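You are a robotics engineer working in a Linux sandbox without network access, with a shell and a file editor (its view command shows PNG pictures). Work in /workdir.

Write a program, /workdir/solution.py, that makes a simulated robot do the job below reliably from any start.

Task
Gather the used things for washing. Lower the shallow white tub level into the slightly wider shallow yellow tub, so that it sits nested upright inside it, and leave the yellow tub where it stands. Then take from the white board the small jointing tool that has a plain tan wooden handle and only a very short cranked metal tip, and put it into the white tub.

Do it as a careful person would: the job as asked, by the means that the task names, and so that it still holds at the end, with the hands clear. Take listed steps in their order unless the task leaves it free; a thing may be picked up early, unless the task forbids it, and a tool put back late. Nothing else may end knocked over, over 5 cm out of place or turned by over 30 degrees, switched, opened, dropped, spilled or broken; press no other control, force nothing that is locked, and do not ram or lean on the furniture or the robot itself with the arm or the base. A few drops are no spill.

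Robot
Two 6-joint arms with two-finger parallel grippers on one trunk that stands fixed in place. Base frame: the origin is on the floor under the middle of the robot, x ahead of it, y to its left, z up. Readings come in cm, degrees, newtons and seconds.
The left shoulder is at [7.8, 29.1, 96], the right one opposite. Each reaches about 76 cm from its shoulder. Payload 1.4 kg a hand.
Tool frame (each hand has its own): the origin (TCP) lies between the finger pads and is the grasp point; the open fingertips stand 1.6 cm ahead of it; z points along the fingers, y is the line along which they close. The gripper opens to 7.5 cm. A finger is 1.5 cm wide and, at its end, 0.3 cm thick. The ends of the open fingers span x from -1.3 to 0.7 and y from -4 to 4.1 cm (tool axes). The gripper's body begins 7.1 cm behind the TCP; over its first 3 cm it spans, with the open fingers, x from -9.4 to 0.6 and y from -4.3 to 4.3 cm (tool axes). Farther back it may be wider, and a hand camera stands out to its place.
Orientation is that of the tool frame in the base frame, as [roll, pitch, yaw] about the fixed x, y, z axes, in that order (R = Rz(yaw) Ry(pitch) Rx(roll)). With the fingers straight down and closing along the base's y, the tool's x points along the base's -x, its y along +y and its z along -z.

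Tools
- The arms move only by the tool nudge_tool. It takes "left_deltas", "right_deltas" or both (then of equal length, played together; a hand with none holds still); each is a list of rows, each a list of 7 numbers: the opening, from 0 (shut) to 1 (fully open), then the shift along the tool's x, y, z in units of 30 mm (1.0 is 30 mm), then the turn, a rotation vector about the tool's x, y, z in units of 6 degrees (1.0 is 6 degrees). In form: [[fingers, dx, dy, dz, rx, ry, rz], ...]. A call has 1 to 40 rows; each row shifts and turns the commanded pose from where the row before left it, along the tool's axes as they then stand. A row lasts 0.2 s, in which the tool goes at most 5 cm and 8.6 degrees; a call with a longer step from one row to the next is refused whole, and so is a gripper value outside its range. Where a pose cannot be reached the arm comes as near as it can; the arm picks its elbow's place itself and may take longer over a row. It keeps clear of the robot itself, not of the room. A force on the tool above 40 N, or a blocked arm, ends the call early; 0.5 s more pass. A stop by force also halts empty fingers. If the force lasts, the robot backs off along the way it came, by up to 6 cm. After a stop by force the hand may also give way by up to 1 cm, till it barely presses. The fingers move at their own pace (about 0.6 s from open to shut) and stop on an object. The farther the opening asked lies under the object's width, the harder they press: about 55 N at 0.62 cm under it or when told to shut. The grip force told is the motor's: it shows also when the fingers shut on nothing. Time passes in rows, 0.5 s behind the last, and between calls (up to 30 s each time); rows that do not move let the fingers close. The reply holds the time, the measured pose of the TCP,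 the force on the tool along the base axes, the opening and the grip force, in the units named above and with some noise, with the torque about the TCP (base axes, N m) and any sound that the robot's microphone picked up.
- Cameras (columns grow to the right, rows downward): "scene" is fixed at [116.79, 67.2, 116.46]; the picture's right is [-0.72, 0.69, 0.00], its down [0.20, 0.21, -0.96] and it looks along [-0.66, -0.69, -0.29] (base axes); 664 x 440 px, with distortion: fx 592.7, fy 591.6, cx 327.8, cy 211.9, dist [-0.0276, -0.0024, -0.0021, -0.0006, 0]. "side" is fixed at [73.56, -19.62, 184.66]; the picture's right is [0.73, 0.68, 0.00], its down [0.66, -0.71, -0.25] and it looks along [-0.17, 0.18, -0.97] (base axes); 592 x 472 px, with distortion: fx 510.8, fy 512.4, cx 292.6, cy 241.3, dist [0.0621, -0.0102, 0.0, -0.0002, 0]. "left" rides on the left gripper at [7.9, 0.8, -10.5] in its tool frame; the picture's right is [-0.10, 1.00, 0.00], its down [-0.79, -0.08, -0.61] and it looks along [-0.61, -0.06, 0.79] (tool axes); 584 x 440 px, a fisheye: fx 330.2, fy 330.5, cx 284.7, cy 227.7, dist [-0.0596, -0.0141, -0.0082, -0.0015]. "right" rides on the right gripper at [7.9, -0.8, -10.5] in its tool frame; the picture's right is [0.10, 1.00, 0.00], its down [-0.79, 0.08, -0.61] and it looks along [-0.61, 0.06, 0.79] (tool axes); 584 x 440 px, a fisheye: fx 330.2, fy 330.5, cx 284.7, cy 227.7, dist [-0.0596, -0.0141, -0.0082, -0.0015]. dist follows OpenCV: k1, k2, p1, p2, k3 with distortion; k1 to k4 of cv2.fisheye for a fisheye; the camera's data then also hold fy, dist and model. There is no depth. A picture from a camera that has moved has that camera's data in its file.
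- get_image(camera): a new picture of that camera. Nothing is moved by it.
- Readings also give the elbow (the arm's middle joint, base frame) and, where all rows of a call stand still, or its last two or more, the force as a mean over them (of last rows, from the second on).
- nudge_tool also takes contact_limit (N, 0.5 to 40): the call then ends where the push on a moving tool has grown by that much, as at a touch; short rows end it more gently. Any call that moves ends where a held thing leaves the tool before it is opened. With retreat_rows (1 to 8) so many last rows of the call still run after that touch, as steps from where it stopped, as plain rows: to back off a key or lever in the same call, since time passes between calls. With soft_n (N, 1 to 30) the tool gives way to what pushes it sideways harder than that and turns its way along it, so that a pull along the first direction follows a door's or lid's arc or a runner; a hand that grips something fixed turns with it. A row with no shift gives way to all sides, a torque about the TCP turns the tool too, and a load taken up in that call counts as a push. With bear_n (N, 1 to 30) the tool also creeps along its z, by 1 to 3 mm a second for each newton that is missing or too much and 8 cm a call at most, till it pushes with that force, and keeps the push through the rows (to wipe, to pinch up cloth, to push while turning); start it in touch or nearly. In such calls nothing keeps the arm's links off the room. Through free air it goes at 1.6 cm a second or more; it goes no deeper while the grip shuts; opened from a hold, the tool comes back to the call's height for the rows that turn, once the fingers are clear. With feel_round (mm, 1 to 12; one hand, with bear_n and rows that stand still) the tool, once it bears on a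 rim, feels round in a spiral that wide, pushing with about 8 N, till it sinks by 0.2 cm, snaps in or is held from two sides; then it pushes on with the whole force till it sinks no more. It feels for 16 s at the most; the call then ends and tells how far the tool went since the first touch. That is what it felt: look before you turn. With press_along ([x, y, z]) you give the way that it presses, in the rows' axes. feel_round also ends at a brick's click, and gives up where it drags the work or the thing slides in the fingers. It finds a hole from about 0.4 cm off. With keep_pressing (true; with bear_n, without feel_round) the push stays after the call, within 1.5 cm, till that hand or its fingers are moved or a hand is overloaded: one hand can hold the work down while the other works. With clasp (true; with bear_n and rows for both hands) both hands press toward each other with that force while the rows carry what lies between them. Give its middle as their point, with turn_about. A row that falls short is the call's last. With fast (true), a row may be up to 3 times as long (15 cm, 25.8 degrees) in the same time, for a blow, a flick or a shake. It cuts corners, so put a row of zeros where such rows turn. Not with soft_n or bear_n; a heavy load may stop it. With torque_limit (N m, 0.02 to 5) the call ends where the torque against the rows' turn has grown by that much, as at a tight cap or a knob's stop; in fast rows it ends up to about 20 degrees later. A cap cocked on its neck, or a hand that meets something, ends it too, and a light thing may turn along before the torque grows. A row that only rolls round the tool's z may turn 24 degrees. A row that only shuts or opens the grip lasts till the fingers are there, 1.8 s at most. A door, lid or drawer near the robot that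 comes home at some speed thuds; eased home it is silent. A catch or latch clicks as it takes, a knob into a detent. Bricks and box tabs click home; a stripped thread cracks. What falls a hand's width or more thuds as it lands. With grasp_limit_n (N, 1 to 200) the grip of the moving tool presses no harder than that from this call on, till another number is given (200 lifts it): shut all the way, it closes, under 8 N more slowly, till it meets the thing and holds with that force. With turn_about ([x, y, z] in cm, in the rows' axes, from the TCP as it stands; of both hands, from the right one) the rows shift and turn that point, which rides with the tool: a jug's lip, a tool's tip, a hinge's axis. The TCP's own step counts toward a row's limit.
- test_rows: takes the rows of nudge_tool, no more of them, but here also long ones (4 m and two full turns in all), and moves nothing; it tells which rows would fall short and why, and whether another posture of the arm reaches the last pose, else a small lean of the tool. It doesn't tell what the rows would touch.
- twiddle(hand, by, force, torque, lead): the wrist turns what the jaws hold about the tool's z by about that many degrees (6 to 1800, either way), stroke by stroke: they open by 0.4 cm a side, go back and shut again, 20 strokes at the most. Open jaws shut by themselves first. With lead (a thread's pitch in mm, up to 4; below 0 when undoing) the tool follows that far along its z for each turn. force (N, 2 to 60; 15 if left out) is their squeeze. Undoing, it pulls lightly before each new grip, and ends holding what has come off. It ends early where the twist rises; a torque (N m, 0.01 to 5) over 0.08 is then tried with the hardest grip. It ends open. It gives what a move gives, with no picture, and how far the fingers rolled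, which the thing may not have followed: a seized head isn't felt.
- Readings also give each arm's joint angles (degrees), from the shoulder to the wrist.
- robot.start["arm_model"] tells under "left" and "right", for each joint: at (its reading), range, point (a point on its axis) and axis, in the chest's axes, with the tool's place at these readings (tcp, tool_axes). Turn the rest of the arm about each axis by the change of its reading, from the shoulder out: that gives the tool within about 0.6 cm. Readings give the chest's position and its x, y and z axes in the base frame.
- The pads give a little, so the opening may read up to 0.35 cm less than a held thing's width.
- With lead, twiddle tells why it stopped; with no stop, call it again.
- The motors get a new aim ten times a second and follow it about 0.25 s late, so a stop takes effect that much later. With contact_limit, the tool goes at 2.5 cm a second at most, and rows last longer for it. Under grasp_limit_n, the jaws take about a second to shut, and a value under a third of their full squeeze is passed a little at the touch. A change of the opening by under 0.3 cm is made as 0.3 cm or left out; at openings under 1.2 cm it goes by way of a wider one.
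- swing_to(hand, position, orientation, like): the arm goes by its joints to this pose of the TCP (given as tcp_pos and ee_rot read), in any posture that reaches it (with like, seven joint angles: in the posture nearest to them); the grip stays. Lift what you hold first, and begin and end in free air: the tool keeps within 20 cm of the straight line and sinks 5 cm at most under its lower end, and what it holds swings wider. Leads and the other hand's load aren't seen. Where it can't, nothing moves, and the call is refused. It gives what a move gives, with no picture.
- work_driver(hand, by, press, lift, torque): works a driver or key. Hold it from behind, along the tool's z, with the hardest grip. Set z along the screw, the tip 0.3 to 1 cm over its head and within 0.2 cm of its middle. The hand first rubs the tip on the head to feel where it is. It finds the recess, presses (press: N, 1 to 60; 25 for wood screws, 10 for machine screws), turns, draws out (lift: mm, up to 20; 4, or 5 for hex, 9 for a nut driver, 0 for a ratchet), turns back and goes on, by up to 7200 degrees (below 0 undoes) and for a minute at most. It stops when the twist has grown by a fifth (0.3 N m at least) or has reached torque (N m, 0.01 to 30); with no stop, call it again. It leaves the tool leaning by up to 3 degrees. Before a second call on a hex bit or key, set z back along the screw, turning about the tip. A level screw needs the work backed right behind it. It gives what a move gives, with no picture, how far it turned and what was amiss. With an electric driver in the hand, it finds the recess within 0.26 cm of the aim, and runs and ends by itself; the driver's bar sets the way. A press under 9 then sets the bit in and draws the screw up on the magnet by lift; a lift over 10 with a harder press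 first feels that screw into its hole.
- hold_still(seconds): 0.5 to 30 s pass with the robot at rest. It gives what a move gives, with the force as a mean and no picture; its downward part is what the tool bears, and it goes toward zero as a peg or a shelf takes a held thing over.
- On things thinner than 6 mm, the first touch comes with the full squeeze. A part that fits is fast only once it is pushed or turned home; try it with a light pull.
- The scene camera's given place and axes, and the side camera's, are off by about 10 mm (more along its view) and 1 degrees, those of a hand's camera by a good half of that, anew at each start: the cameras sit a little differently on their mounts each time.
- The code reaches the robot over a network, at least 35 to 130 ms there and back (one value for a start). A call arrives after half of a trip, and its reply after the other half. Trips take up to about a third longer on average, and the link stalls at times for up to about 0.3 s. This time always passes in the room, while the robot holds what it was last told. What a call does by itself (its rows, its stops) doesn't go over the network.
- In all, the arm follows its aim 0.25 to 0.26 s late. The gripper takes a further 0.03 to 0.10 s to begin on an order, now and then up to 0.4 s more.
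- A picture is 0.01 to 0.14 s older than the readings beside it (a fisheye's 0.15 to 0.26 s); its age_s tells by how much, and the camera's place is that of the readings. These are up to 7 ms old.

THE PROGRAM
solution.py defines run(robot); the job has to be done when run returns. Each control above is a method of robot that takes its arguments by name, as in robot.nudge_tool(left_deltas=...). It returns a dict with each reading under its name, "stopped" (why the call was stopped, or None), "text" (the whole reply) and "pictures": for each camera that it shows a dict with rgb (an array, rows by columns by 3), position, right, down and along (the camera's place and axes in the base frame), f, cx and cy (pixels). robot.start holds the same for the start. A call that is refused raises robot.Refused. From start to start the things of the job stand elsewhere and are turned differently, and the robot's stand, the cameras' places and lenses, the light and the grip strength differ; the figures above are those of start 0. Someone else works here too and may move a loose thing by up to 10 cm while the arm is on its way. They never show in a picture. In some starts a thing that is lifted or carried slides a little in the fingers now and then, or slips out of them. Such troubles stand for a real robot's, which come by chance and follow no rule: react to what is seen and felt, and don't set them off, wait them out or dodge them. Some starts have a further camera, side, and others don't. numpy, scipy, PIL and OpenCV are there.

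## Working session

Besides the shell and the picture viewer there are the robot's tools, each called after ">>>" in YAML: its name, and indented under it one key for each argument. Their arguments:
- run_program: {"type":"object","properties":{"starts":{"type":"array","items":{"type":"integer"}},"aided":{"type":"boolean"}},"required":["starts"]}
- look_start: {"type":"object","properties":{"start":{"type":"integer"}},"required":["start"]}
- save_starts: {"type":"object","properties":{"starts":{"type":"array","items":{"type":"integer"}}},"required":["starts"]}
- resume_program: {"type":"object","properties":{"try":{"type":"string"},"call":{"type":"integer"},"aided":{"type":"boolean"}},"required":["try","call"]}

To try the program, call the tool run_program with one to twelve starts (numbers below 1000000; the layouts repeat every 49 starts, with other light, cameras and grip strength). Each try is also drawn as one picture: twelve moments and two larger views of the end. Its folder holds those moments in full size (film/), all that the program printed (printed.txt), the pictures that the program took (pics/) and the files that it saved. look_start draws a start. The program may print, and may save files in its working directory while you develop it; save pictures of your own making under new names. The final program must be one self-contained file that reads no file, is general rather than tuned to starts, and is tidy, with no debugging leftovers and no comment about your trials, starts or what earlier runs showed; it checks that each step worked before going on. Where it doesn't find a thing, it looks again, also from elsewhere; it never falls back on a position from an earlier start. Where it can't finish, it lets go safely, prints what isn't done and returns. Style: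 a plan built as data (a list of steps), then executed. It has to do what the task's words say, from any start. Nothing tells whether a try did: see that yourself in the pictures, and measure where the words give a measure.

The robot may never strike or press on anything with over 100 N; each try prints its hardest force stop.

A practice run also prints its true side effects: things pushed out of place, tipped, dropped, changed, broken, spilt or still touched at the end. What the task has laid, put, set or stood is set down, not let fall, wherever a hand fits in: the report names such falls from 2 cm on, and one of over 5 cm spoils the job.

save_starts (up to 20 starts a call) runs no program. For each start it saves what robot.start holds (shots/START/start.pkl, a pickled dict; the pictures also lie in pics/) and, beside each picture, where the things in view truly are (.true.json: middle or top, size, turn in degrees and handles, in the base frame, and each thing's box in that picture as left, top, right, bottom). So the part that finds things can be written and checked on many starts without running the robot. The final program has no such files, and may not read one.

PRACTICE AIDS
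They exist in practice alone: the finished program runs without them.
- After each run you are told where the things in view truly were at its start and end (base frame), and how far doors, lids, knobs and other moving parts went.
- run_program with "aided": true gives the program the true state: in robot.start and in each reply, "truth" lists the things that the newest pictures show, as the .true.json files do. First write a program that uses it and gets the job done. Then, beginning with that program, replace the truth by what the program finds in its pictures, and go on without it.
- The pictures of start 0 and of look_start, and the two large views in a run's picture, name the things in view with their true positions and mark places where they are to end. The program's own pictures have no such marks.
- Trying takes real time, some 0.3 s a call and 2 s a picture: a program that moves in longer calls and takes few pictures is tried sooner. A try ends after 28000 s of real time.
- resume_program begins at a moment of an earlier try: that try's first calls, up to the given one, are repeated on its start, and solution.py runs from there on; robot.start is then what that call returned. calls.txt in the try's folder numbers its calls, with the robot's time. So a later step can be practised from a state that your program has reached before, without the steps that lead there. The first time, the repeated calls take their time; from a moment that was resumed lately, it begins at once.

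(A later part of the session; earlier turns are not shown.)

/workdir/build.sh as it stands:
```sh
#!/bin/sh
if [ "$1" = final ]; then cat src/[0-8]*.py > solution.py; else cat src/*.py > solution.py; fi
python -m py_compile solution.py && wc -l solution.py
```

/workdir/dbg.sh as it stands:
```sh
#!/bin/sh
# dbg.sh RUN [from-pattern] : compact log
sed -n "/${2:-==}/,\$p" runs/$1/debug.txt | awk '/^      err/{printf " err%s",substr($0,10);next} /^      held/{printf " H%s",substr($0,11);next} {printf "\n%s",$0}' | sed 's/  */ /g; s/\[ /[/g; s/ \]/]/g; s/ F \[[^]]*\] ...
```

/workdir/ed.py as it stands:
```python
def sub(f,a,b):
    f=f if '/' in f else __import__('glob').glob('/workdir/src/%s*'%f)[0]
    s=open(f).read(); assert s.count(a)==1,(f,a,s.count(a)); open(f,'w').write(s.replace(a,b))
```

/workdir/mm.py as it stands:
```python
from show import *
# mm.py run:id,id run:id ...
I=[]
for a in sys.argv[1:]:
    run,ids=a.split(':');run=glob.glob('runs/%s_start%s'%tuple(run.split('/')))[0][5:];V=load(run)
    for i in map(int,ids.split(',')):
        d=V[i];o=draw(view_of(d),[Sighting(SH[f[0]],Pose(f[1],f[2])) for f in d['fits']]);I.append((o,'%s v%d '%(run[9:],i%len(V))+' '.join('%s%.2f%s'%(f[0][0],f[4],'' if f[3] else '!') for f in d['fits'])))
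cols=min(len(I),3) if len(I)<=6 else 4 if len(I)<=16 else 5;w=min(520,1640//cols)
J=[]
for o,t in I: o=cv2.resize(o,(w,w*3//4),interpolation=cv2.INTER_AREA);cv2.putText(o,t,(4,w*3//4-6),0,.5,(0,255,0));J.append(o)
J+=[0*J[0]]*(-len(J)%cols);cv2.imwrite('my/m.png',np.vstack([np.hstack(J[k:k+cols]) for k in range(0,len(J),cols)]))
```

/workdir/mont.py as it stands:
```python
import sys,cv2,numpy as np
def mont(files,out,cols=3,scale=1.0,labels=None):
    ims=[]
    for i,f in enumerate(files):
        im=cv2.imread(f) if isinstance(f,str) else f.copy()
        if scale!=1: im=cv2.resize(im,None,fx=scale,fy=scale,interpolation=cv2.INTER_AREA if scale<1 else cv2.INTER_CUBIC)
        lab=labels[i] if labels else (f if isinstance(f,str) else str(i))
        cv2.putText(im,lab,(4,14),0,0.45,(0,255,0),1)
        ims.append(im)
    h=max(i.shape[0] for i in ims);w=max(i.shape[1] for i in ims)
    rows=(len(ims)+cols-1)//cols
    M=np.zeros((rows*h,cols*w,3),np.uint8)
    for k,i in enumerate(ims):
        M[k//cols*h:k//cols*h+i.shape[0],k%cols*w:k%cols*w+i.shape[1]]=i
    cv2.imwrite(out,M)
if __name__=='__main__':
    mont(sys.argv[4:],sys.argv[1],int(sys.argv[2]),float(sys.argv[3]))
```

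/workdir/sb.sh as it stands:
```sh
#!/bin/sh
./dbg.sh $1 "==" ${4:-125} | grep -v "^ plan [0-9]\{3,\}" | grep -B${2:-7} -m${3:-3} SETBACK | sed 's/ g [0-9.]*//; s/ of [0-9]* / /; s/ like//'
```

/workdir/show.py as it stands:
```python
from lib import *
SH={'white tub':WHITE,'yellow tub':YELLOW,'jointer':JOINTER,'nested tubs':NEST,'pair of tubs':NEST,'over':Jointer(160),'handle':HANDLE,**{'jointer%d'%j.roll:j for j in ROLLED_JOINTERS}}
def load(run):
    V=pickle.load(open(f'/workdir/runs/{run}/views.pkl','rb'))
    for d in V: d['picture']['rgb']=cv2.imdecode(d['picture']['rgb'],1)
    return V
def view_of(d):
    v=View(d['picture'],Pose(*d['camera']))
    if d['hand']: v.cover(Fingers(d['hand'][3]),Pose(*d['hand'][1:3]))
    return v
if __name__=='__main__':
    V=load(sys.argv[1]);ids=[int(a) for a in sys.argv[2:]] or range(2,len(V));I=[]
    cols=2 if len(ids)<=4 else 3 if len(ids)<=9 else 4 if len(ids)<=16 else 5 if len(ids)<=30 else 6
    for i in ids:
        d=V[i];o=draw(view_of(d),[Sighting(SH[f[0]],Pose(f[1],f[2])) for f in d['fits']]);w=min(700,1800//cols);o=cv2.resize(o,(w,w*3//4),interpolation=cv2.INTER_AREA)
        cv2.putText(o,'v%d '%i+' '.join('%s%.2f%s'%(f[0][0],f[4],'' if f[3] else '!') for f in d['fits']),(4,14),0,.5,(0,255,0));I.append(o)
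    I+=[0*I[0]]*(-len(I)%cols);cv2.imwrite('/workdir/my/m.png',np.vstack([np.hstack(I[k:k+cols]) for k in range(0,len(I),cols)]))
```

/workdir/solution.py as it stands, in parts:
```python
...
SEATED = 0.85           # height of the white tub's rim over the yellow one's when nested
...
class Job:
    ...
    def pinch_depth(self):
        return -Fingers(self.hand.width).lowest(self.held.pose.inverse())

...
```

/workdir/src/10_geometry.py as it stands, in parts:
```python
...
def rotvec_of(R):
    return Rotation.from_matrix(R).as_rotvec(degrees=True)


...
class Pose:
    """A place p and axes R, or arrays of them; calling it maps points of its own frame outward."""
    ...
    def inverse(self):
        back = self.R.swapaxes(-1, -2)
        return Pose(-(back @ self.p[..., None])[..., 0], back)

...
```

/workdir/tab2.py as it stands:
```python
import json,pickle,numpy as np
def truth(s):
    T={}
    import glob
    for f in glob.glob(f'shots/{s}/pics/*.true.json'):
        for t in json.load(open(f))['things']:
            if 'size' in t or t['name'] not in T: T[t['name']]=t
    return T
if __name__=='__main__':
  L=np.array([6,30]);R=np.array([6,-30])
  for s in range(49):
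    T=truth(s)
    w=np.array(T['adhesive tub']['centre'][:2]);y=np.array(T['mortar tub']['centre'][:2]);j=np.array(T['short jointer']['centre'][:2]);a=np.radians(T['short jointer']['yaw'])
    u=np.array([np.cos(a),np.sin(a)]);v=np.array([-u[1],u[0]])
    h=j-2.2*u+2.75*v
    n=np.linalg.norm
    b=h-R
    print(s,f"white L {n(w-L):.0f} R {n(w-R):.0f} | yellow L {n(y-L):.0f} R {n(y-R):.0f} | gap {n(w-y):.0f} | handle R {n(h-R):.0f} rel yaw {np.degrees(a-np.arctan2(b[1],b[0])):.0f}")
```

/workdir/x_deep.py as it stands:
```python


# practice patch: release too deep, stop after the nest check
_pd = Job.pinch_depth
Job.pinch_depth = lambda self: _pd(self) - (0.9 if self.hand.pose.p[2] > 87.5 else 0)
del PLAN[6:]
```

>>> run_program:
  starts: [611,709,758,500,501,502,503,504,505,506,507,508]

```text
start 611: the program ran to its end; ended at 81 s after 32 calls; force stops 0; side effects: none; picture: runs/036_start611/film.png
truly, at the start (base frame, cm): adhesive tub middle [48.6, 24.2, 79.4], turned 132.0 degrees; mortar tub middle [39.5, -18.9, 79.7], turned 166.0 degrees; short jointer middle [77.4, -23.3, 79.2], turned 67.0 degrees
truly, at the end (base frame, cm): adhesive tub middle [39.6, -18.8, 80.7], turned 99.0 degrees; mortar tub middle [39.7, -18.7, 79.7], turned 166.0 degrees; short jointer middle [77.4, -23.3, 79.2], turned 67.0 degrees
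truly, parts that move: safety drawer slides from 0 (shut) to 330 (open) mm: 0 at the start, 0 to 0 on the way, 0 at the end; fixings drawer slides from 0 (shut) to 330 (open) mm: 0 at the start, 0 to 0 on the way, 0 at the end
Done: the tubs are nested and the jointer lies in the white one.
cpu 23 views 14

start 709: the program ran to its end; ended at 123 s after 53 calls; force stops 0; side effects: none; picture: runs/036_start709/film.png
truly, at the start (base frame, cm): adhesive tub middle [48.6, 24.2, 79.4], turned 132.0 degrees; mortar tub middle [39.5, -18.9, 79.7], turned 166.0 degrees; short jointer middle [77.4, -23.3, 79.2], turned 67.0 degrees
truly, at the end (base frame, cm): adhesive tub middle [40.0, -18.6, 80.7], turned 93.0 degrees; mortar tub middle [40.0, -18.5, 79.7], turned 166.0 degrees; short jointer middle [77.4, -23.3, 79.2], turned 67.0 degrees
truly, parts that move: safety drawer slides from 0 (shut) to 330 (open) mm: 0 at the start, 0 to 0 on the way, 0 at the end; fixings drawer slides from 0 (shut) to 330 (open) mm: 0 at the start, 0 to 0 on the way, 0 at the end
Setback in 'pick up the white tub': stopped in row 4 (left hand): the held thing left the tool; the commanded pose is now the measured one
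Done: the tubs are nested and the jointer lies in the white one.
cpu 38 views 22

start 758: the program ran to its end; ended at 84 s after 33 calls; force stops 0; side effects: none; picture: runs/036_start758/film.png
truly, at the start (base frame, cm): adhesive tub middle [48.6, 24.2, 79.4], turned 132.0 degrees; mortar tub middle [39.5, -18.9, 79.7], turned 166.0 degrees; short jointer middle [77.4, -23.3, 79.2], turned 67.0 degrees
truly, at the end (base frame, cm): adhesive tub middle [39.8, -18.6, 80.7], turned 99.0 degrees; mortar tub middle [39.8, -18.5, 79.7], turned 165.0 degrees; short jointer middle [77.4, -23.3, 79.2], turned 67.0 degrees
truly, parts that move: safety drawer slides from 0 (shut) to 330 (open) mm: 0 at the start, 0 to 0 on the way, 0 at the end; fixings drawer slides from 0 (shut) to 330 (open) mm: 0 at the start, 0 to 0 on the way, 0 at the end
Done: the tubs are nested and the jointer lies in the white one.
cpu 25 views 15

start 500: the program ran to its end; ended at 66 s after 28 calls; force stops 0; side effects: none; picture: runs/036_start500/film.png
truly, at the start (base frame, cm): adhesive tub middle [63.4, 26.2, 79.4], turned 69.0 degrees; mortar tub middle [47.6, 5.7, 79.7], turned -89.0 degrees; short jointer middle [59.5, -28.8, 79.2], turned 22.0 degrees
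truly, at the end (base frame, cm): adhesive tub middle [47.6, 5.9, 80.7], turned 36.0 degrees; mortar tub middle [47.6, 6.0, 79.7], turned -88.0 degrees; short jointer middle [59.5, -28.8, 79.2], turned 22.0 degrees
truly, parts that move: safety drawer slides from 0 (shut) to 330 (open) mm: 0 at the start, 0 to 0 on the way, 0 at the end; fixings drawer slides from 0 (shut) to 330 (open) mm: 0 at the start, 0 to 0 on the way, 0 at the end
Done: the tubs are nested and the jointer lies in the white one.
cpu 22 views 14

start 501: the program ran to its end; ended at 120 s after 56 calls; force stops 0; side effects: none; picture: runs/036_start501/film.png
truly, at the start (base frame, cm): adhesive tub middle [75.7, 34.3, 79.4], turned 42.0 degrees; mortar tub middle [63.9, 9.7, 79.7], turned -146.0 degrees; short jointer middle [63.0, -32.3, 79.2], turned 22.0 degrees; pointing jointer middle [67.8, -42.6, 79.2], turned -14.0 degrees; flat jointer middle [79.8, -29.4, 79.3], turned -39.0 degrees; tan rag middle [70.7, -9.0, 76.5], its own corners [[78.9, -4.2, 76.9], [64.7, -7.3, 76.3], [66.3, -17.1, 76.7], [69.2, -3.0, 76.3]], 62% lying open; tongue trowel middle [80.0, -39.9, 79.9], turned 14.0 degrees; finishing trowel middle [72.1, -59.2, 80.3], turned -166.0 degrees
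truly, at the end (base frame, cm): adhesive tub middle [63.7, 9.5, 80.7], turned 24.0 degrees; mortar tub middle [63.6, 9.4, 79.7], turned -147.0 degrees; short jointer middle [63.0, -32.3, 79.2], turned 22.0 degrees
truly, parts that move: safety drawer slides from 0 (shut) to 330 (open) mm: 0 at the start, 0 to 0 on the way, 0 at the end; fixings drawer slides from 0 (shut) to 330 (open) mm: 0 at the start, 0 to 0 on the way, 0 at the end
Done: the tubs are nested and the jointer lies in the white one.
cpu 34 views 20

start 502: the program ran to its end; ended at 82 s after 33 calls; force stops 0; side effects: none; picture: runs/036_start502/film.png
truly, at the start (base frame, cm): adhesive tub middle [63.4, 11.9, 79.4], turned -65.0 degrees; mortar tub middle [49.6, -4.8, 79.7], turned 139.0 degrees; short jointer middle [63.0, -32.3, 79.2], turned 22.0 degrees
truly, at the end (base frame, cm): adhesive tub middle [49.5, -5.1, 80.7], turned -71.0 degrees; mortar tub middle [49.4, -5.2, 79.7], turned 139.0 degrees; short jointer middle [63.0, -32.3, 79.2], turned 22.0 degrees
truly, parts that move: safety drawer slides from 0 (shut) to 330 (open) mm: 0 at the start, 0 to 0 on the way, 0 at the end
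Done: the tubs are nested and the jointer lies in the white one.
cpu 22 views 15

start 503: the program ran to its end; ended at 128 s after 51 calls; force stops 0; side effects: none; picture: runs/036_start503/film.png
truly, at the start (base frame, cm): adhesive tub middle [65.5, 21.0, 79.4], turned -58.0 degrees; mortar tub middle [43.9, -8.5, 79.7], turned -152.0 degrees; short jointer middle [55.9, -25.2, 79.2], turned 22.0 degrees
truly, at the end (base frame, cm): adhesive tub middle [43.8, -8.8, 80.7], turned -69.0 degrees; mortar tub middle [43.7, -8.8, 79.7], turned -151.0 degrees; short jointer middle [55.9, -25.2, 79.2], turned 22.0 degrees; pointing jointer middle [60.7, -35.5, 79.2], turned -14.0 degrees
truly, parts that move: safety drawer slides from 0 (shut) to 330 (open) mm: 0 at the start, 0 to 0 on the way, 0 at the end
Setback in 'pick up the white tub': stopped in row 5 (left hand): the held thing left the tool; the commanded pose is now the measured one
Done: the tubs are nested and the jointer lies in the white one.
cpu 36 views 21

start 504: the program ran to its end; ended at 302 s after 133 calls; force stops 0; side effects: none; picture: runs/036_start504/film.png
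truly, at the start (base frame, cm): adhesive tub middle [66.1, 7.6, 79.4], turned 168.0 degrees; mortar tub middle [49.4, -3.5, 79.7], turned 26.0 degrees; short jointer middle [59.5, -35.8, 79.2], turned 22.0 degrees
truly, at the end (base frame, cm): adhesive tub middle [49.5, -3.8, 80.7], turned 160.0 degrees; mortar tub middle [49.4, -3.8, 79.7], turned 25.0 degrees; short jointer middle [59.5, -35.8, 79.2], turned 22.0 degrees; pointing jointer middle [64.3, -46.1, 79.2], turned -14.0 degrees
truly, parts that move: safety drawer slides from 0 (shut) to 330 (open) mm: 0 at the start, 0 to 0 on the way, 0 at the end; fixings drawer slides from 0 (shut) to 330 (open) mm: 0 at the start, 0 to 0 on the way, 0 at the end
Setback in 'pick up the white tub': the white tub isn't seen in the hand
Setback in 'pick up the white tub': the white tub isn't seen in the hand
Setback in 'pick up the white tub': the white tub isn't seen in the hand
Setback in 'pick up the white tub': the white tub isn't seen in the hand
Done: the tubs are nested and the jointer lies in the white one.
cpu 86 views 48

start 505: the program ran to its end; ended at 103 s after 48 calls; force stops 0; side effects: none; picture: runs/036_start505/film.png
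truly, at the start (base frame, cm): adhesive tub middle [78.2, 29.3, 79.4], turned 156.0 degrees; mortar tub middle [61.3, 9.5, 79.7], turned -27.0 degrees; short jointer middle [66.5, -28.8, 79.2], turned 22.0 degrees; pointing jointer middle [71.3, -39.1, 79.2], turned -14.0 degrees; flat jointer middle [83.4, -25.9, 79.3], turned -39.0 degrees; tongue trowel middle [83.5, -36.3, 79.9], turned 14.0 degrees; tan rag middle [74.2, -5.4, 76.5], its own corners [[82.4, -0.7, 76.9], [68.2, -3.8, 76.3], [69.9, -13.5, 76.7], [72.7, 0.5, 76.3]], 62% lying open; finishing trowel middle [75.7, -55.6, 80.3], turned -166.0 degrees
truly, at the end (base frame, cm): adhesive tub middle [61.0, 9.7, 80.7], turned 139.0 degrees; mortar tub middle [61.0, 9.9, 79.7], turned -22.0 degrees; short jointer middle [66.5, -28.8, 79.2], turned 22.0 degrees
truly, parts that move: safety drawer slides from 0 (shut) to 330 (open) mm: 0 at the start, 0 to 0 on the way, 0 at the end; fixings drawer slides from 0 (shut) to 330 (open) mm: 0 at the start, 0 to 0 on the way, 0 at the end
Done: the tubs are nested and the jointer lies in the white one.
cpu 32 views 19

start 506: the program ran to its end; ended at 71 s after 32 calls; force stops 0; side effects: none; picture: runs/036_start506/film.png
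truly, at the start (base frame, cm): adhesive tub middle [65.6, 25.6, 79.4], turned 123.0 degrees; mortar tub middle [55.2, 3.0, 79.7], turned 41.0 degrees; short jointer middle [55.9, -32.3, 79.2], turned 22.0 degrees; tan rag middle [63.6, -9.0, 76.5], its own corners [[71.8, -4.2, 76.9], [57.6, -7.3, 76.3], [59.3, -17.1, 76.7], [62.1, -3.0, 76.3]], 62% lying open
truly, at the end (base frame, cm): adhesive tub middle [54.2, 3.6, 80.7], turned 90.0 degrees; mortar tub middle [54.2, 3.7, 79.7], turned 39.0 degrees; short jointer middle [55.9, -32.3, 79.2], turned 22.0 degrees; pointing jointer middle [60.7, -42.6, 79.2], turned -14.0 degrees
truly, parts that move: safety drawer slides from 0 (shut) to 330 (open) mm: 0 at the start, 0 to 0 on the way, 0 at the end; fixings drawer slides from 0 (shut) to 330 (open) mm: 0 at the start, 0 to 0 on the way, 0 at the end
Done: the tubs are nested and the jointer lies in the white one.
cpu 23 views 14

start 507: the program ran to its end; ended at 81 s after 29 calls; force stops 0; side effects: none; picture: runs/036_start507/film.png
truly, at the start (base frame, cm): adhesive tub middle [69.7, 16.0, 79.4], turned -57.0 degrees; mortar tub middle [45.1, -7.2, 79.7], turned 40.0 degrees; short jointer middle [55.9, -32.3, 79.2], turned 22.0 degrees
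truly, at the end (base frame, cm): adhesive tub middle [45.0, -7.2, 80.7], turned -63.0 degrees; mortar tub middle [44.9, -7.3, 79.7], turned 39.0 degrees; short jointer middle [55.9, -32.3, 79.2], turned 22.0 degrees; pointing jointer middle [60.7, -42.6, 79.2], turned -14.0 degrees
truly, parts that move: safety drawer slides from 0 (shut) to 330 (open) mm: 0 at the start, 0 to 0 on the way, 0 at the end; fixings drawer slides from 0 (shut) to 330 (open) mm: 0 at the start, 0 to 0 on the way, 0 at the end
Done: the tubs are nested and the jointer lies in the white one.
cpu 26 views 14

start 508: the program ran to its end; ended at 108 s after 48 calls; force stops 0; side effects: none; picture: runs/036_start508/film.png
truly, at the start (base frame, cm): adhesive tub middle [80.5, 23.1, 79.4], turned 163.0 degrees; mortar tub middle [51.3, 11.8, 79.7], turned 96.0 degrees; short jointer middle [63.0, -25.2, 79.2], turned 22.0 degrees
truly, at the end (base frame, cm): adhesive tub middle [51.0, 11.8, 80.7], turned 133.0 degrees; mortar tub middle [51.0, 11.9, 79.7], turned 96.0 degrees; short jointer middle [63.0, -25.2, 79.2], turned 22.0 degrees
truly, parts that move: safety drawer slides from 0 (shut) to 330 (open) mm: 0 at the start, 0 to 0 on the way, 0 at the end; fixings drawer slides from 0 (shut) to 330 (open) mm: 0 at the start, 0 to 0 on the way, 0 at the end
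Done: the tubs are nested and the jointer lies in the white one.
cpu 30 views 17
```

```bash
cd /workdir && for s in 709 503 504; do ./dbg.sh 036_start$s "== pick up the white" 130 | sed 's/ of [0-9]* / /; s/ like//' | grep -B7 -m2 SETBACK; echo; done; grep -h -A12 "w 1\.[4-7]" runs/036_*/debug.txt | grep -m40 "pair of tubs" | cut -c1-90 | head -30
```

```text
 #12 t31 l n1 [49.2 30.9 85.3] w 4.51 g 0.0 err [0 0 0.1] 0.1 m 16.5 67
 v7 white tub OK 0.81 sc 0.81 seen 0.88 [48.5 24.2 82.6] [-1 -0 0] col 1.17
 #14 t34 l n6 [49.3 30.4 81.9] w 4.51 g 0.1 err [0.3 0 -0] 0.4 m 17.5 64
 #15 t35 l n1 [49.1 30.5 81.9] w 4.51 g 0.2 err [0 0.1 -0.1] 0.3 m 17.5 64
 v8 white tub OK 0.69 sc 0.69 seen 0.91 [48.6 24.4 82.6] [-1 -1 0] col 1.13
 #17 t38 l n2 [49 30.4 81.9] w 0.59 g 51.3 
 #18 t39 l n2 [49 30.5 84.8] w 0.0 g 37.6 stopped in row 4 (left hand): the held thing left the tool; the commanded pose is now th
SETBACK stopped in row 4 (left hand): the held thing left the tool; the commanded pose is now the measured one

 #12 t34 l n9 [62.4 14.4 86.1] w 4.5 g 0.1 err [-0 -0.1 -0.1] 0.2 m 3.0 50
 v7 white tub OK 0.69 sc 0.69 seen 0.85 [65.8 20.5 83.4] [0 -3 0] col 1.15
 #14 t37 l n5 [62.5 14.9 82.8] w 4.5 g 0.1 err [-0.1 -0.2 0.1] 0.1 m 3.8 56
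 #15 t38 l n1 [62.7 15.1 82.6] w 4.5 g 0.1 err [0.1 0 -0.1] 0.5 m 3.8 56
 v8 white tub OK 0.64 sc 0.64 seen 0.91 [65.8 20.7 83.3] [0 -4 0] col 1.11
 #17 t42 l n2 [62.8 15.2 82.7] w 0.58 g 50.0 
 #18 t44 l n3 [62.6 15.1 85.2] w 0.0 g 37.6 stopped in row 5 (left hand): the held thing left the tool; the commanded pose is now 
SETBACK stopped in row 5 (left hand): the held thing left the tool; the commanded pose is now the measured one

 #12 t33 l n1 [63.1 15.3 87.2] w 4.5 g 0.0 err [0 -0 0] 0.3 m 3.5 53
 v7 white tub OK 0.81 sc 0.81 seen 0.96 [63.7 8.4 84.7] [-3 -2 0] col 1.23
 #14 t36 l n5 [62.9 14.7 83.9] w 4.5 g 0.1 err [-0 0.1 0.1] 0.4 m 4.3 59
 v8 white tub OK 0.68 sc 0.68 seen 0.90 [63.5 8.3 84.6] [-3 -3 0] col 1.20
 #16 t39 l n2 [62.9 14.4 83.8] w 0.49 g 51.0 
 #17 t40 l n3 [62.8 14.6 86.5] w 0.4 g 50.8 err [-0.1 0.1 -0.2] 0.6 m 3.6 54
 v9 white tub OK 0.37 sc 0.37 seen 0.90 [63 8 84.7] [7 -3 6] col 1.25
SETBACK the white tub isn't seen in the hand
--
 #36 t88 l n9 [61.8 18.4 87.3] w 4.5 g 0.1 err [0 0 -0.1] 0.3 m 3.5 48
 v15 white tub OK 0.83 sc 0.83 seen 0.95 [61.6 11.7 84.7] [-3 -2 0] col 1.21
 #38 t91 l n5 [61.5 17.9 83.9] w 4.5 g 0.1 err [-0 -0 -0] 0.2 m 4.6 56
 v16 white tub OK 0.75 sc 0.75 seen 0.89 [61.4 11.5 84.7] [-3 -3 0] col 1.23
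 #40 t94 l n2 [61.6 17.8 83.9] w 0.43 g 51.4 
 #41 t96 l n3 [61.4 17.9 86.6] w 0.35 g 50.9 err [-0.1 0 -0.3] 0.9 m 3.9 50
 v17 white tub OK 0.41 sc 0.41 seen 0.89 [60.9 11.4 85] [3 -5 3] col 1.19
SETBACK the white tub isn't seen in the hand

  v12 pair of tubs OK of 3 like 0.73 score 0.73 seen 0.94 [47.9  5.7 84.1] [-0.  0. -0.] c
  v13 pair of tubs OK of 5 like 0.66 score 0.66 seen 1.00 [47.5  5.6 83.9] [ 3. -2. -0.] c
  v18 pair of tubs OK of 3 like 0.65 score 0.65 seen 0.68 [63.7  8.9 84.4] [-3.  0. -0.] c
  v19 pair of tubs OK of 5 like 0.70 score 0.70 seen 1.00 [63.7  8.9 84.2] [-5. -1.  0.] c
  v13 pair of tubs OK of 3 like 0.71 score 0.71 seen 0.77 [49.2 -6.2 84.7] [-6.  1. -0.] c
  v14 pair of tubs OK of 5 like 0.72 score 0.72 seen 1.00 [49.  -5.8 83.7] [-2.  2.  0.] c
  v17 pair of tubs OK of 3 like 0.69 score 0.69 seen 0.88 [61.1  9.9 84.4] [ 0. -2. -0.] c
  v18 pair of tubs OK of 5 like 0.71 score 0.71 seen 1.00 [61.1  9.3 84.3] [ 0. -3. -0.] c
  v12 pair of tubs OK of 3 like 0.65 score 0.65 seen 0.82 [54.4  3.3 84.5] [ 1. -3. -0.] c
  v13 pair of tubs OK of 5 like 0.67 score 0.67 seen 1.00 [54.   3.  84.6] [-1. -6. -0.] c
  v12 pair of tubs OK of 3 like 0.62 score 0.62 seen 0.82 [45.  -7.3 84.7] [-1. -1. -0.] c
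  v13 pair of tubs OK of 5 like 0.64 score 0.64 seen 1.00 [44.  -6.9 84.3] [-4.  1. -0.] c
  v15 pair of tubs OK of 3 like 0.72 score 0.72 seen 0.89 [51.  11.9 83.6] [ 1.  1. -0.] c
  v16 pair of tubs OK of 5 like 0.70 score 0.70 seen 1.00 [50.5 12.2 83.8] [-0. -2. -0.] c
  v12 pair of tubs OK of 3 like 0.65 score 0.65 seen 0.91 [ 39.7 -18.5  84.1] [-0.  0.  0.
  v13 pair of tubs OK of 5 like 0.73 score 0.73 seen 1.00 [ 38.4 -20.   83.3] [ 1.  3. -0.
  v20 pair of tubs OK of 3 like 0.66 score 0.66 seen 0.87 [ 40.1 -18.2  84. ] [0. 1. 0.] c
  v21 pair of tubs OK of 5 like 0.76 score 0.76 seen 1.00 [ 39.  -20.   83.4] [ 2.  3. -0.
  v13 pair of tubs OK of 3 like 0.61 score 0.61 seen 0.88 [ 39.7 -18.1  84.1] [-1. -1.  0.
  v14 pair of tubs OK of 5 like 0.74 score 0.74 seen 1.00 [ 38.4 -19.9  83.4] [ 1.  3. -0.
```

```bash
cd /workdir && python mm.py 036/504:8,9,17 036/500:8,9 033/536:9; ./dbg.sh 036_start504 "== pick up the white" 130 | grep " g 5\|^ plan [0-9]\.. \[[^ ]* [^ ]* [^ ]* [^ ]* [^ ]*\]" | head -24; for s in 500 501 502 505 506 507 508 611 758; do ./dbg.sh 036_start$s "== pick up the white" 170 | grep -m1 -A2 " g [56][0-9]" | sed 's/ of [0-9]* / /; s/ like//' | cut -c1-120 | tr '\n' ' ' | sed 's/err.*v[0-9]* white tub//; s/#[0-9]* t[0-9]* . n[0-9]* //g'; echo; done
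```

```text
 plan 1.5 [0.7 52 -1.5 64.6 32]
 plan 0.3 [0.2 33.8 0.3 3.7 -36.7]
 #16 t39 l n2 [62.9 14.4 83.8] w 0.49 g 51.0 
 #17 t40 l n3 [62.8 14.6 86.5] w 0.4 g 50.8 err [-0.1 0.1 -0.2] 0.6 m 3.6 54
 #19 t44 l n3 [63.2 14.6 86.4] w 0.4 g 51.0 err [0.3 -0.1 0.5] 0.7 m 3.8 55
 #20 t45 l n4 [63.7 14.4 85.4] w 0.42 g 51.2 err [0.8 -0.2 1.3] 2.6 m 4.2 58
 #21 t47 l n2 [63.2 14.6 84.6] w 0.44 g 51.1 err [0.4 -0.1 0.5] 1.4 m 4.2 58
 #22 t48 l n1 [63.1 14.8 84.2] w 0.46 g 50.9 err [0.2 0.1 0.1] 0.7 m 4.2 58
 plan 1.4 [0.7 51.1 -1.4 67.2 32.2]
 plan 0.1 [0.5 30.4 0.2 -2.6 -35]
 #40 t94 l n2 [61.6 17.8 83.9] w 0.43 g 51.4 
 #41 t96 l n3 [61.4 17.9 86.6] w 0.35 g 50.9 err [-0.1 0 -0.3] 0.9 m 3.9 50
 #43 t99 l n3 [61.9 17.7 86.3] w 0.35 g 50.7 err [0.4 -0.3 0.5] 1.1 m 4.1 52
 #44 t101 l n4 [62.1 17.7 85.1] w 0.38 g 51.4 err [0.6 -0.3 1] 2.0 m 4.5 55
 #45 t102 l n2 [62 17.8 84.7] w 0.38 g 51.0 err [0.5 -0.1 0.6] 1.6 m 4.5 55
 #46 t104 l n1 [62 17.9 84.6] w 0.38 g 50.9 err [0.4 -0.1 0.5] 1.4 m 4.5 55
 plan 1.5 [0.8 51.7 -2 73.2 31.7]
 plan 0.1 [0.5 29.1 0.2 -6.8 -32.5]
 #65 t149 l n2 [61.1 20.4 84] w 0.41 g 50.6 
 #66 t151 l n3 [60.8 20.4 86.6] w 0.34 g 51.3 err [-0.4 0.1 -0.3] 1.2 m 3.8 48
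 #68 t154 l n3 [61.2 20.3 86.3] w 0.34 g 50.9 err [0.2 -0.2 0.3] 0.9 m 4.1 49
 #69 t156 l n3 [61.4 20.4 84.6] w 0.38 g 50.5 err [0.4 -0.2 0.4] 1.5 m 4.5 53
 #70 t157 l n1 [61.2 20.4 84.6] w 0.38 g 50.9 err [0.2 -0.1 0.4] 0.9 m 4.5 53
 #71 t158 l n1 [61.2 20.5 84.5] w 0.38 g 50.8 err [0.2 -0 0.3] 0.6 m 4.5 53
 [63 32.3 82.2] w 0.59 g 58.0   [62.7 32.3 84.6] w 0.59 g 58.0  OK 0.70 sc 0.70 seen 0.81 [64.1 26.3 85.1] [-0 0 1] col 1.19 H [-0.1 -6.1 1] [12 -151 13] 
 [67.1 28.5 82.2] w 0.59 g 55.3   [66.8 28.4 84.9] w 0.59 g 55.9  OK 0.65 sc 0.65 seen 0.78 [69.1 34 85.4] [-1 -1 -0] col 1.19 H [0.2 6.1 0.8] [-28 -139 -8] 
 [59.2 6.7 82.9] w 0.41 g 56.2   [58.8 6.8 85.6] w 0.4 g 56.1  OK 0.64 sc 0.64 seen 0.80 [62.7 11.6 85.9] [-3 -2 0] col 1.17 H [0.3 6.1 1] [-52 -140 -4] 
 [66.6 35.9 82] w 0.6 g 58.4   [65.8 35.9 83.4] w 0.6 g 57.9  OK 0.68 sc 0.68 seen 0.82 [68.7 30.6 84.3] [1 -0 1] col 1.13 H [-0 -6.1 0.3] [36 -139 5] 
 [64.3 31.7 82.4] w 0.57 g 53.4   [63.9 31.7 84.6] w 0.57 g 53.9  OK 0.67 sc 0.67 seen 0.82 [65.4 25.8 85.3] [-0 -1 1] col 1.06 H [0 -6.1 0.6] [19 -148 11] 
 [65.7 11.1 82.2] w 0.58 g 52.9   [64.2 11.5 83.8] w 0.55 g 53.1  OK 0.54 sc 0.54 seen 0.88 [68.6 15.9 83.8] [-0 3 0] col 1.28 H [0.4 6 1.2] [-54 -129 1] 
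 [66.7 30.2 81.9] w 0.41 g 54.5   [66.4 30.3 84.7] w 0.41 g 54.0  OK 0.69 sc 0.69 seen 0.80 [69.2 24.8 85.1] [0 0 0] col 1.15 H [0.2 -6.1 0.9] [33 -139 6] 
 [49 30.4 81.9] w 0.6 g 51.0   [48.7 30.4 84.5] w 0.58 g 50.5  OK 0.70 sc 0.70 seen 0.80 [48.1 24.2 84.9] [1 0 -1] col 1.19 H [0.3 -6.1 1] [-5 -148 20] 
 [49 30.3 81.9] w 0.59 g 51.0   [48.9 30.4 84.6] w 0.59 g 50.5  OK 0.70 sc 0.70 seen 0.81 [48.3 24.3 84.9] [1 -0 -1] col 1.16 H [0.3 -6.1 0.9] [-4 -149 20] 
```

View /workdir/my/m.png

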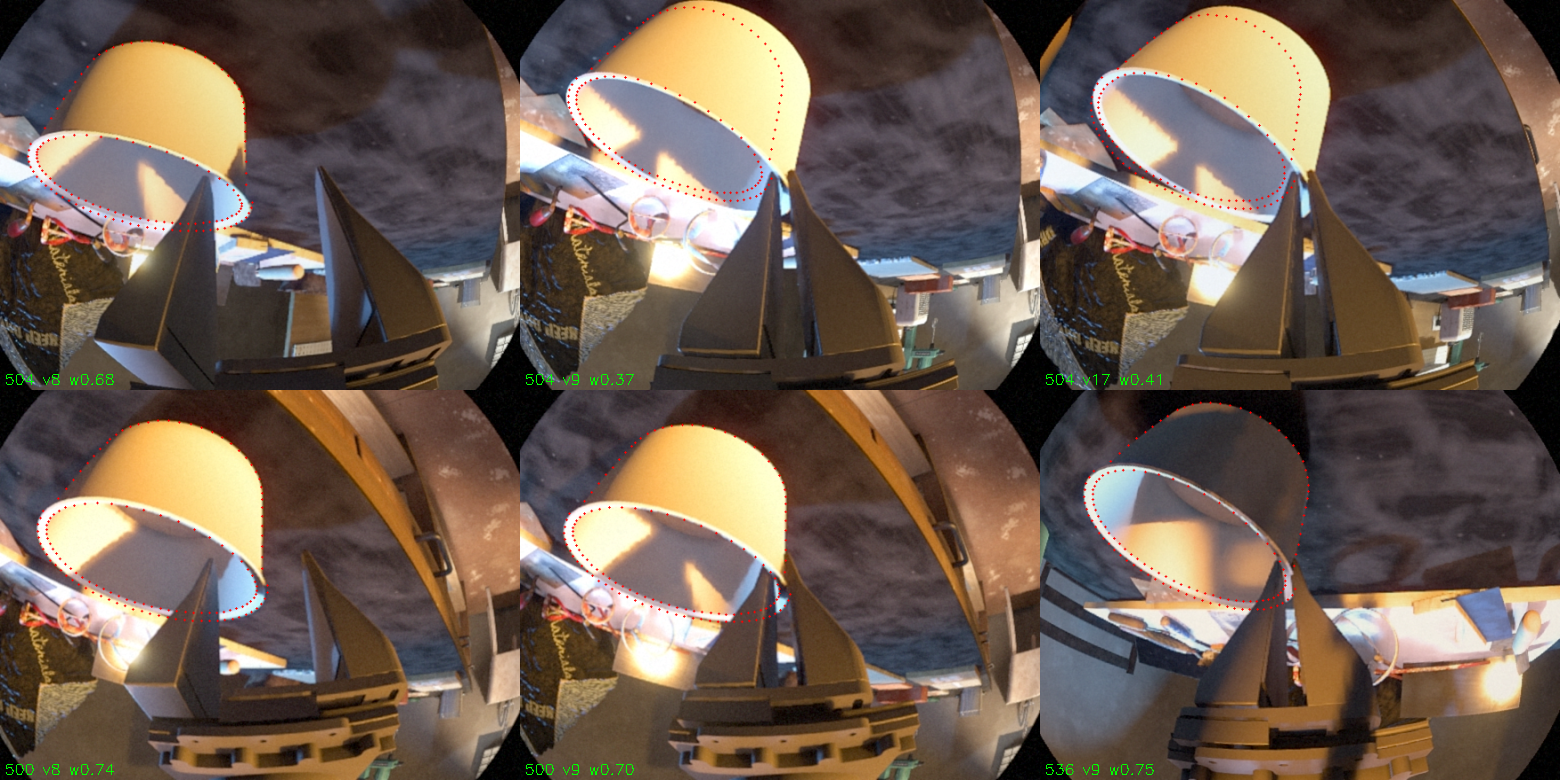

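```bash
cd /workdir && python - <<'EOF'
from ed import sub
sub('60','RIM_DEPTH = 2.1 ','RIM_DEPTH = 2.5 ')
sub('80','''        # The outer fingertip stops level with the yellow rim, since it can wedge between the two walls.
        height = np.clip(self.pinch_depth() - 0.05, SEATED, SEATED + 1.4)''','''        # The outer fingertip stops at the yellow rim, since it can wedge between the two walls.
        height = np.clip(self.pinch_depth() - 0.25, SEATED, SEATED + 1.45)''')
EOF
sed -i 's/0.9 if/0.75 if/' x_deep.py; ./build.sh; cat x_deep.py >> solution.py
```

```text
1536 solution.py
```

>>> run_program:
  starts: [611,709,807,856,905,504,503,536,509,510]

```text
start 611: the program ran to its end; ended at 75 s after 30 calls; force stops 0; side effects: none; picture: runs/037_start611/film.png
truly, at the start (base frame, cm): adhesive tub middle [48.6, 24.2, 79.4], turned 132.0 degrees; mortar tub middle [39.5, -18.9, 79.7], turned 166.0 degrees; short jointer middle [77.4, -23.3, 79.2], turned 67.0 degrees
truly, at the end (base frame, cm): adhesive tub middle [39.1, -18.8, 80.7], turned 61.0 degrees; mortar tub middle [39.0, -18.9, 79.7], turned 163.0 degrees; short jointer middle [77.4, -23.3, 79.2], turned 67.0 degrees
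truly, parts that move: safety drawer slides from 0 (shut) to 330 (open) mm: 0 at the start, 0 to 0 on the way, 0 at the end; fixings drawer slides from 0 (shut) to 330 (open) mm: 0 at the start, 0 to 0 on the way, 0 at the end
Done: the tubs are nested and the jointer lies in the white one.
cpu 20 views 14

start 709: the program ran to its end; ended at 85 s after 37 calls; force stops 0; side effects: none; picture: runs/037_start709/film.png
truly, at the start (base frame, cm): adhesive tub middle [48.6, 24.2, 79.4], turned 132.0 degrees; mortar tub middle [39.5, -18.9, 79.7], turned 166.0 degrees; short jointer middle [77.4, -23.3, 79.2], turned 67.0 degrees
truly, at the end (base frame, cm): adhesive tub middle [39.6, -18.9, 80.7], turned 105.0 degrees; mortar tub middle [39.6, -18.8, 79.7], turned 165.0 degrees; short jointer middle [77.4, -23.3, 79.2], turned 67.0 degrees
truly, parts that move: safety drawer slides from 0 (shut) to 330 (open) mm: 0 at the start, 0 to 0 on the way, 0 at the end; fixings drawer slides from 0 (shut) to 330 (open) mm: 0 at the start, 0 to 0 on the way, 0 at the end
Done: the tubs are nested and the jointer lies in the white one.
cpu 21 views 15

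start 807: the program ran to its end; ended at 77 s after 31 calls; force stops 0; side effects: none; picture: runs/037_start807/film.png
truly, at the start (base frame, cm): adhesive tub middle [48.6, 24.2, 79.4], turned 132.0 degrees; mortar tub middle [39.5, -18.9, 79.7], turned 166.0 degrees; short jointer middle [77.4, -23.3, 79.2], turned 67.0 degrees
truly, at the end (base frame, cm): adhesive tub middle [39.2, -18.9, 80.7], turned 61.0 degrees; mortar tub middle [39.0, -18.9, 79.7], turned 164.0 degrees; short jointer middle [77.4, -23.3, 79.2], turned 67.0 degrees
truly, parts that move: safety drawer slides from 0 (shut) to 330 (open) mm: 0 at the start, 0 to 0 on the way, 0 at the end; fixings drawer slides from 0 (shut) to 330 (open) mm: 0 at the start, 0 to 0 on the way, 0 at the end
Done: the tubs are nested and the jointer lies in the white one.
cpu 21 views 15

start 856: the program ran to its end; ended at 79 s after 33 calls; force stops 0; side effects: none; picture: runs/037_start856/film.png
truly, at the start (base frame, cm): adhesive tub middle [48.6, 24.2, 79.4], turned 132.0 degrees; mortar tub middle [39.5, -18.9, 79.7], turned 166.0 degrees; short jointer middle [77.4, -23.3, 79.2], turned 67.0 degrees
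truly, at the end (base frame, cm): adhesive tub middle [39.0, -18.3, 80.7], turned 104.0 degrees; mortar tub middle [39.0, -18.2, 79.7], turned 169.0 degrees; short jointer middle [77.4, -23.3, 79.2], turned 67.0 degrees
truly, parts that move: safety drawer slides from 0 (shut) to 330 (open) mm: 0 at the start, 0 to 0 on the way, 0 at the end; fixings drawer slides from 0 (shut) to 330 (open) mm: 0 at the start, 0 to 0 on the way, 0 at the end
Done: the tubs are nested and the jointer lies in the white one.
cpu 22 views 15

start 905: the program ran to its end; ended at 73 s after 30 calls; force stops 0; side effects: none; picture: runs/037_start905/film.png
truly, at the start (base frame, cm): adhesive tub middle [48.6, 24.2, 79.4], turned 132.0 degrees; mortar tub middle [39.5, -18.9, 79.7], turned 166.0 degrees; short jointer middle [77.4, -23.3, 79.2], turned 67.0 degrees
truly, at the end (base frame, cm): adhesive tub middle [39.3, -19.0, 80.7], turned 62.0 degrees; mortar tub middle [39.1, -19.0, 79.7], turned 165.0 degrees; short jointer middle [77.4, -23.3, 79.2], turned 67.0 degrees
truly, parts that move: safety drawer slides from 0 (shut) to 330 (open) mm: 0 at the start, 0 to 0 on the way, 0 at the end; fixings drawer slides from 0 (shut) to 330 (open) mm: 0 at the start, 0 to 0 on the way, 0 at the end
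Done: the tubs are nested and the jointer lies in the white one.
cpu 21 views 14

start 504: the program ran to its end; ended at 414 s after 186 calls; force stops 0; side effects: mortar tub was pushed out of place; picture: runs/037_start504/film.png
truly, at the start (base frame, cm): adhesive tub middle [66.1, 7.6, 79.4], turned 168.0 degrees; mortar tub middle [49.4, -3.5, 79.7], turned 26.0 degrees; short jointer middle [59.5, -35.8, 79.2], turned 22.0 degrees
truly, at the end (base frame, cm): adhesive tub middle [53.8, 20.4, 79.4], turned 144.0 degrees; mortar tub middle [47.5, -10.5, 79.7], turned 40.0 degrees; short jointer middle [59.5, -35.8, 79.2], turned 22.0 degrees; pointing jointer middle [64.3, -46.1, 79.2], turned -14.0 degrees
truly, parts that move: safety drawer slides from 0 (shut) to 330 (open) mm: 0 at the start, 0 to 0 on the way, 0 at the end; fixings drawer slides from 0 (shut) to 330 (open) mm: 0 at the start, 0 to 0 on the way, 0 at the end
Setback in 'pick up the white tub': the white tub isn't seen in the hand
Setback in 'pick up the white tub': the white tub isn't seen in the hand
Setback in 'pick up the white tub': the white tub isn't seen in the hand
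Setback in 'pick up the white tub': the white tub isn't seen in the hand
Setback in 'pick up the white tub': the white tub isn't seen in the hand
Setback in 'lower it into the yellow tub': the arm can't reach that far
Setback in 'see that it is nested': the white tub isn't seen in the yellow one
Setback in 'pick up the white tub': the white tub isn't seen in the hand
Not done: nest the white tub in the yellow one
cpu 105 views 63

start 503: the program ran to its end; ended at 80 s after 32 calls; force stops 0; side effects: none; picture: runs/037_start503/film.png
truly, at the start (base frame, cm): adhesive tub middle [65.5, 21.0, 79.4], turned -58.0 degrees; mortar tub middle [43.9, -8.5, 79.7], turned -152.0 degrees; short jointer middle [55.9, -25.2, 79.2], turned 22.0 degrees
truly, at the end (base frame, cm): adhesive tub middle [43.6, -8.5, 80.7], turned -74.0 degrees; mortar tub middle [43.6, -8.6, 79.7], turned -153.0 degrees; short jointer middle [55.9, -25.2, 79.2], turned 22.0 degrees; pointing jointer middle [60.7, -35.5, 79.2], turned -14.0 degrees
truly, parts that move: safety drawer slides from 0 (shut) to 330 (open) mm: 0 at the start, 0 to 0 on the way, 0 at the end
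Done: the tubs are nested and the jointer lies in the white one.
cpu 21 views 15

start 536: the program ran to its end; ended at 72 s after 29 calls; force stops 0; side effects: none; picture: runs/037_start536/film.png
truly, at the start (base frame, cm): adhesive tub middle [43.6, 18.2, 79.4], turned 63.0 degrees; mortar tub middle [34.7, -17.4, 79.7], turned 163.0 degrees; short jointer middle [72.4, -28.3, 79.2], turned 67.0 degrees; tan rag middle [61.3, -6.4, 76.5], its own corners [[63.8, 2.8, 76.9], [55.9, -9.4, 76.3], [64.0, -15.2, 76.7], [56.0, -3.2, 76.3]], 62% lying open; fixings drawer middle [48.5, 49.2, 63.4], slid to 0.0 (shut 0.0, open 33.0)
truly, at the end (base frame, cm): adhesive tub middle [34.4, -17.1, 80.7], turned 33.0 degrees; mortar tub middle [34.5, -17.0, 79.7], turned 162.0 degrees; short jointer middle [72.4, -28.3, 79.2], turned 67.0 degrees
truly, parts that move: fixings drawer slides from 0 (shut) to 330 (open) mm: 0 at the start, 0 to 0 on the way, 0 at the end; safety drawer slides from 0 (shut) to 330 (open) mm: 0 at the start, 0 to 0 on the way, 0 at the end
Done: the tubs are nested and the jointer lies in the white one.
cpu 20 views 14

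start 509: the program ran to its end; ended at 67 s after 30 calls; force stops 0; side effects: none; picture: runs/037_start509/film.png
truly, at the start (base frame, cm): adhesive tub middle [62.9, 15.9, 79.4], turned 107.0 degrees; mortar tub middle [44.9, 5.9, 79.7], turned -127.0 degrees; short jointer middle [55.9, -32.3, 79.2], turned 22.0 degrees
truly, at the end (base frame, cm): adhesive tub middle [45.7, 6.0, 80.7], turned 75.0 degrees; mortar tub middle [45.7, 6.2, 79.7], turned -127.0 degrees; short jointer middle [55.9, -32.3, 79.2], turned 22.0 degrees; pointing jointer middle [60.7, -42.6, 79.2], turned -14.0 degrees
truly, parts that move: safety drawer slides from 0 (shut) to 330 (open) mm: 0 at the start, 0 to 0 on the way, 0 at the end; fixings drawer slides from 0 (shut) to 330 (open) mm: 0 at the start, 0 to 0 on the way, 0 at the end
Done: the tubs are nested and the jointer lies in the white one.
cpu 21 views 15

start 510: the program ran to its end; ended at 94 s after 41 calls; force stops 0; side effects: none; picture: runs/037_start510/film.png
truly, at the start (base frame, cm): adhesive tub middle [61.4, 14.4, 79.4], turned -41.0 degrees; mortar tub middle [45.4, -3.4, 79.7], turned 138.0 degrees; short jointer middle [63.0, -25.2, 79.2], turned 22.0 degrees
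truly, at the end (base frame, cm): adhesive tub middle [45.3, -3.0, 80.7], turned -63.0 degrees; mortar tub middle [45.2, -3.1, 79.7], turned 124.0 degrees; short jointer middle [63.0, -25.2, 79.2], turned 22.0 degrees
truly, parts that move: safety drawer slides from 0 (shut) to 330 (open) mm: 0 at the start, 0 to 0 on the way, 0 at the end
Done: the tubs are nested and the jointer lies in the white one.
cpu 23 views 16
```

```bash
cd /workdir && ./dbg.sh 037_start504 "== find the tubs" 130 | sed 's/ of [0-9]* / /; s/ like//' | head -28;  ./dbg.sh 037_start504 "== lower it" 150 | sed 's/ of [0-9]* / /; s/ like//' | head -24; python mm.py 037/504:6,7,8,9,16,17; python - <<'EOF'
import pickle,numpy as np
np.set_printoptions(precision=2,suppress=True)
from lib import *
for r in ('037_start504','036_start504','026_start112','037_start503'):
    V=pickle.load(open('runs/%s/views.pkl'%r,'rb'))
    d=V[8];side,p,R,w=d['hand'];T=Pose(p,R);c=Pose(*d['camera']);m=T.inverse()@c
    P=d['picture'];c0=Pose(P['position'],np.transpose([P['right'],P['down'],P['along']]));m0=T.inverse()@c0
    print(r,side,m.p-m0.p,rotvec_of(m.R@m0.R.T))
EOF
```

```text
== find the tubs
 v2 yellow tub OK 0.78 sc 0.85 seen 1.00 [49.3 -4.2 86.6] [0 -0 -0] col 0.68
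 plan 0.0 [13 25.2 0.3]
 plan 0.2 [19.8 26.1 -0.8]
 #4 t11 r n16 [44.7 -6 95.3] w 7.5 g 0.0 err [0 -0.1 0.4] 0.9 m 3.2 17
 v4 yellow tub OK 0.70 sc 0.77 seen 1.00 [49.6 -2.8 83.5] [1 -1 0] col 0.49
 v2 white tub OK 0.66 sc 0.73 seen 1.00 [65.4 7.4 82.5] [-0 -3 -0] col 1.22
 plan 1.4 [35.6 30 1]
 plan 0.8 [29.4 28.3 -1.4]
 #6 t19 r n16 [25.2 -46.2 101.9] w 7.5 g 0.0 err [0 -0.2 -0.1] 0.5 m 12.1 8
 #7 t23 l n16 [56.2 9.9 93.8] w 7.5 g 0.1 err [0 0 -0.1] 0.2 m 2.7 35
 v5 white tub OK 0.71 sc 0.78 seen 0.99 [64.3 8.7 84.9] [-3 -2 0] col 1.24
== draw the white tub within easy reach
== pick up the white tub
 plan 1.5 [0.3 52 -2.1 66.2 31.9]
 plan 0.3 [0.9 33.8 0.4 3.7 -36.9]
 #9 t29 l n8 [56.2 14.6 92.5] w 7.5 g 0.0 err [-0.1 -0.2 -0.5] 1.3 m 7.5 54
 v6 white tub OK 0.81 sc 0.81 seen 1.00 [63.8 8.4 84.9] [-3 -2 0] col 1.16
 #11 t33 l n9 [63.2 15.4 86.6] w 4.5 g 0.0 err [-0 0.2 -0.2] 0.1 m 3.5 54
 #12 t34 l n1 [63.3 15.2 86.8] w 4.5 g 0.1 err [0.1 0 -0.1] 0.5 m 3.5 54
 v7 white tub OK 0.81 sc 0.81 seen 0.95 [63.6 8.3 84.7] [-3 -2 0] col 1.23
 #14 t37 l n5 [63 14.4 83.5] w 4.5 g 0.0 err [-0.1 0 0.1] 0.3 m 4.3 59
 v8 white tub OK 0.69 sc 0.69 seen 0.90 [63.5 8.4 84.6] [-3 -3 0] col 1.20
 #16 t39 l n2 [63.2 14.3 83.5] w 0.54 g 50.9 
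 #17 t41 l n3 [62.9 14.5 86] w 0.46 g 50.8 err [-0.3 0.2 -0.5] 1.3 m 3.6 55
 v9 white tub OK 0.42 sc 0.42 seen 0.86 [62.6 8.2 85] [5 -2 5] col 1.25
SETBACK the white tub isn't seen in the hand

== lower it into the yellow tub
 #141 t306 l n15 [49.3 -5.7 94.7] w 0.31 g 50.8 the arm can't reach that far ["left hand out of reach, approached as far as the arm can: row 13 (row 1
SETBACK the arm can't reach that far
 #142 t307 l n23 [48.5 -5.3 93.5] w 0.3 g 50.9 the arm can't reach that far ["left hand out of reach, approached as far as the arm can: row 1 (row 1: 
 #143 t314 l n28 [54.4 11.8 83.8] w 0.38 g 51.2 err [0.2 -0.6 -0.1] 1.7 m 7.1 54
 #144 t315 l n2 [54.4 12.6 83.8] w 0.38 g 50.7 err [0.2 0.3 -0.1] 0.7 m 7.1 54
 #145 t316 l n1 [54.2 12.4 83.9] w 0.38 g 50.6 err [0 0.1 -0.1] 0.2 m 7.1 54
 #146 t318 l n2 [53.9 12.2 83.7] w 1.88 g 0.0 
 #147 t320 l n7 [52.3 12.7 87.8] w 1.88 g 0.1 err [-0.4 0.6 -1.6] 2.9 m 6.3 44
 #148 t322 l n3 [52 11.9 91.3] w 1.88 g 0.1 err [-0.2 -0.1 0.3] 0.6 m 4.9 35
== see that it is nested
 plan 0.1 [15.3 25.4 0.5]
 plan 0.3 [19.9 26.1 -0.9]
 #149 t326 l n16 [24.7 46.1 102.2] w 1.88 g 0.0 err [-0.5 -0 0.2] 0.5 m 12.1 8
 #150 t330 r n16 [44.8 -5.2 96.5] w 7.5 g 0.1 err [0.3 -0.2 0.3] 1.1 m 3.1 17
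 v50 pair of tubs OK 0.70 sc 0.70 seen 0.76 [46.7 -9.8 85.3] [1 -1 0] col 0.43
SETBACK the white tub isn't seen in the yellow one
== clear the view
 #152 t336 r n16 [25.2 -45.7 101.8] w 7.5 g 0.0 err [0.1 0.3 -0.2] 0.3 m 12.1 8
== find the tubs
 v51 yellow tub OK 0.78 sc 0.85 seen 1.00 [47.4 -11 86.8] [-0 -0 -0] col 0.70
 plan 0.0 [8 25 -0]
 plan 0.4 [23.7 26.9 -1.1]
037_start504 left [ 0.54  0.43 -0.84] [-0.13 -0.14  0.17]
036_start504 left [ 0.56  0.42 -0.83] [-0.14 -0.2   0.2 ]
026_start112 left [-0.36  0.05 -0.13] [-0.09  0.03  0.04]
037_start503 left [-0.26 -0.66  0.19] [-0.24  0.06  0.  ]
```

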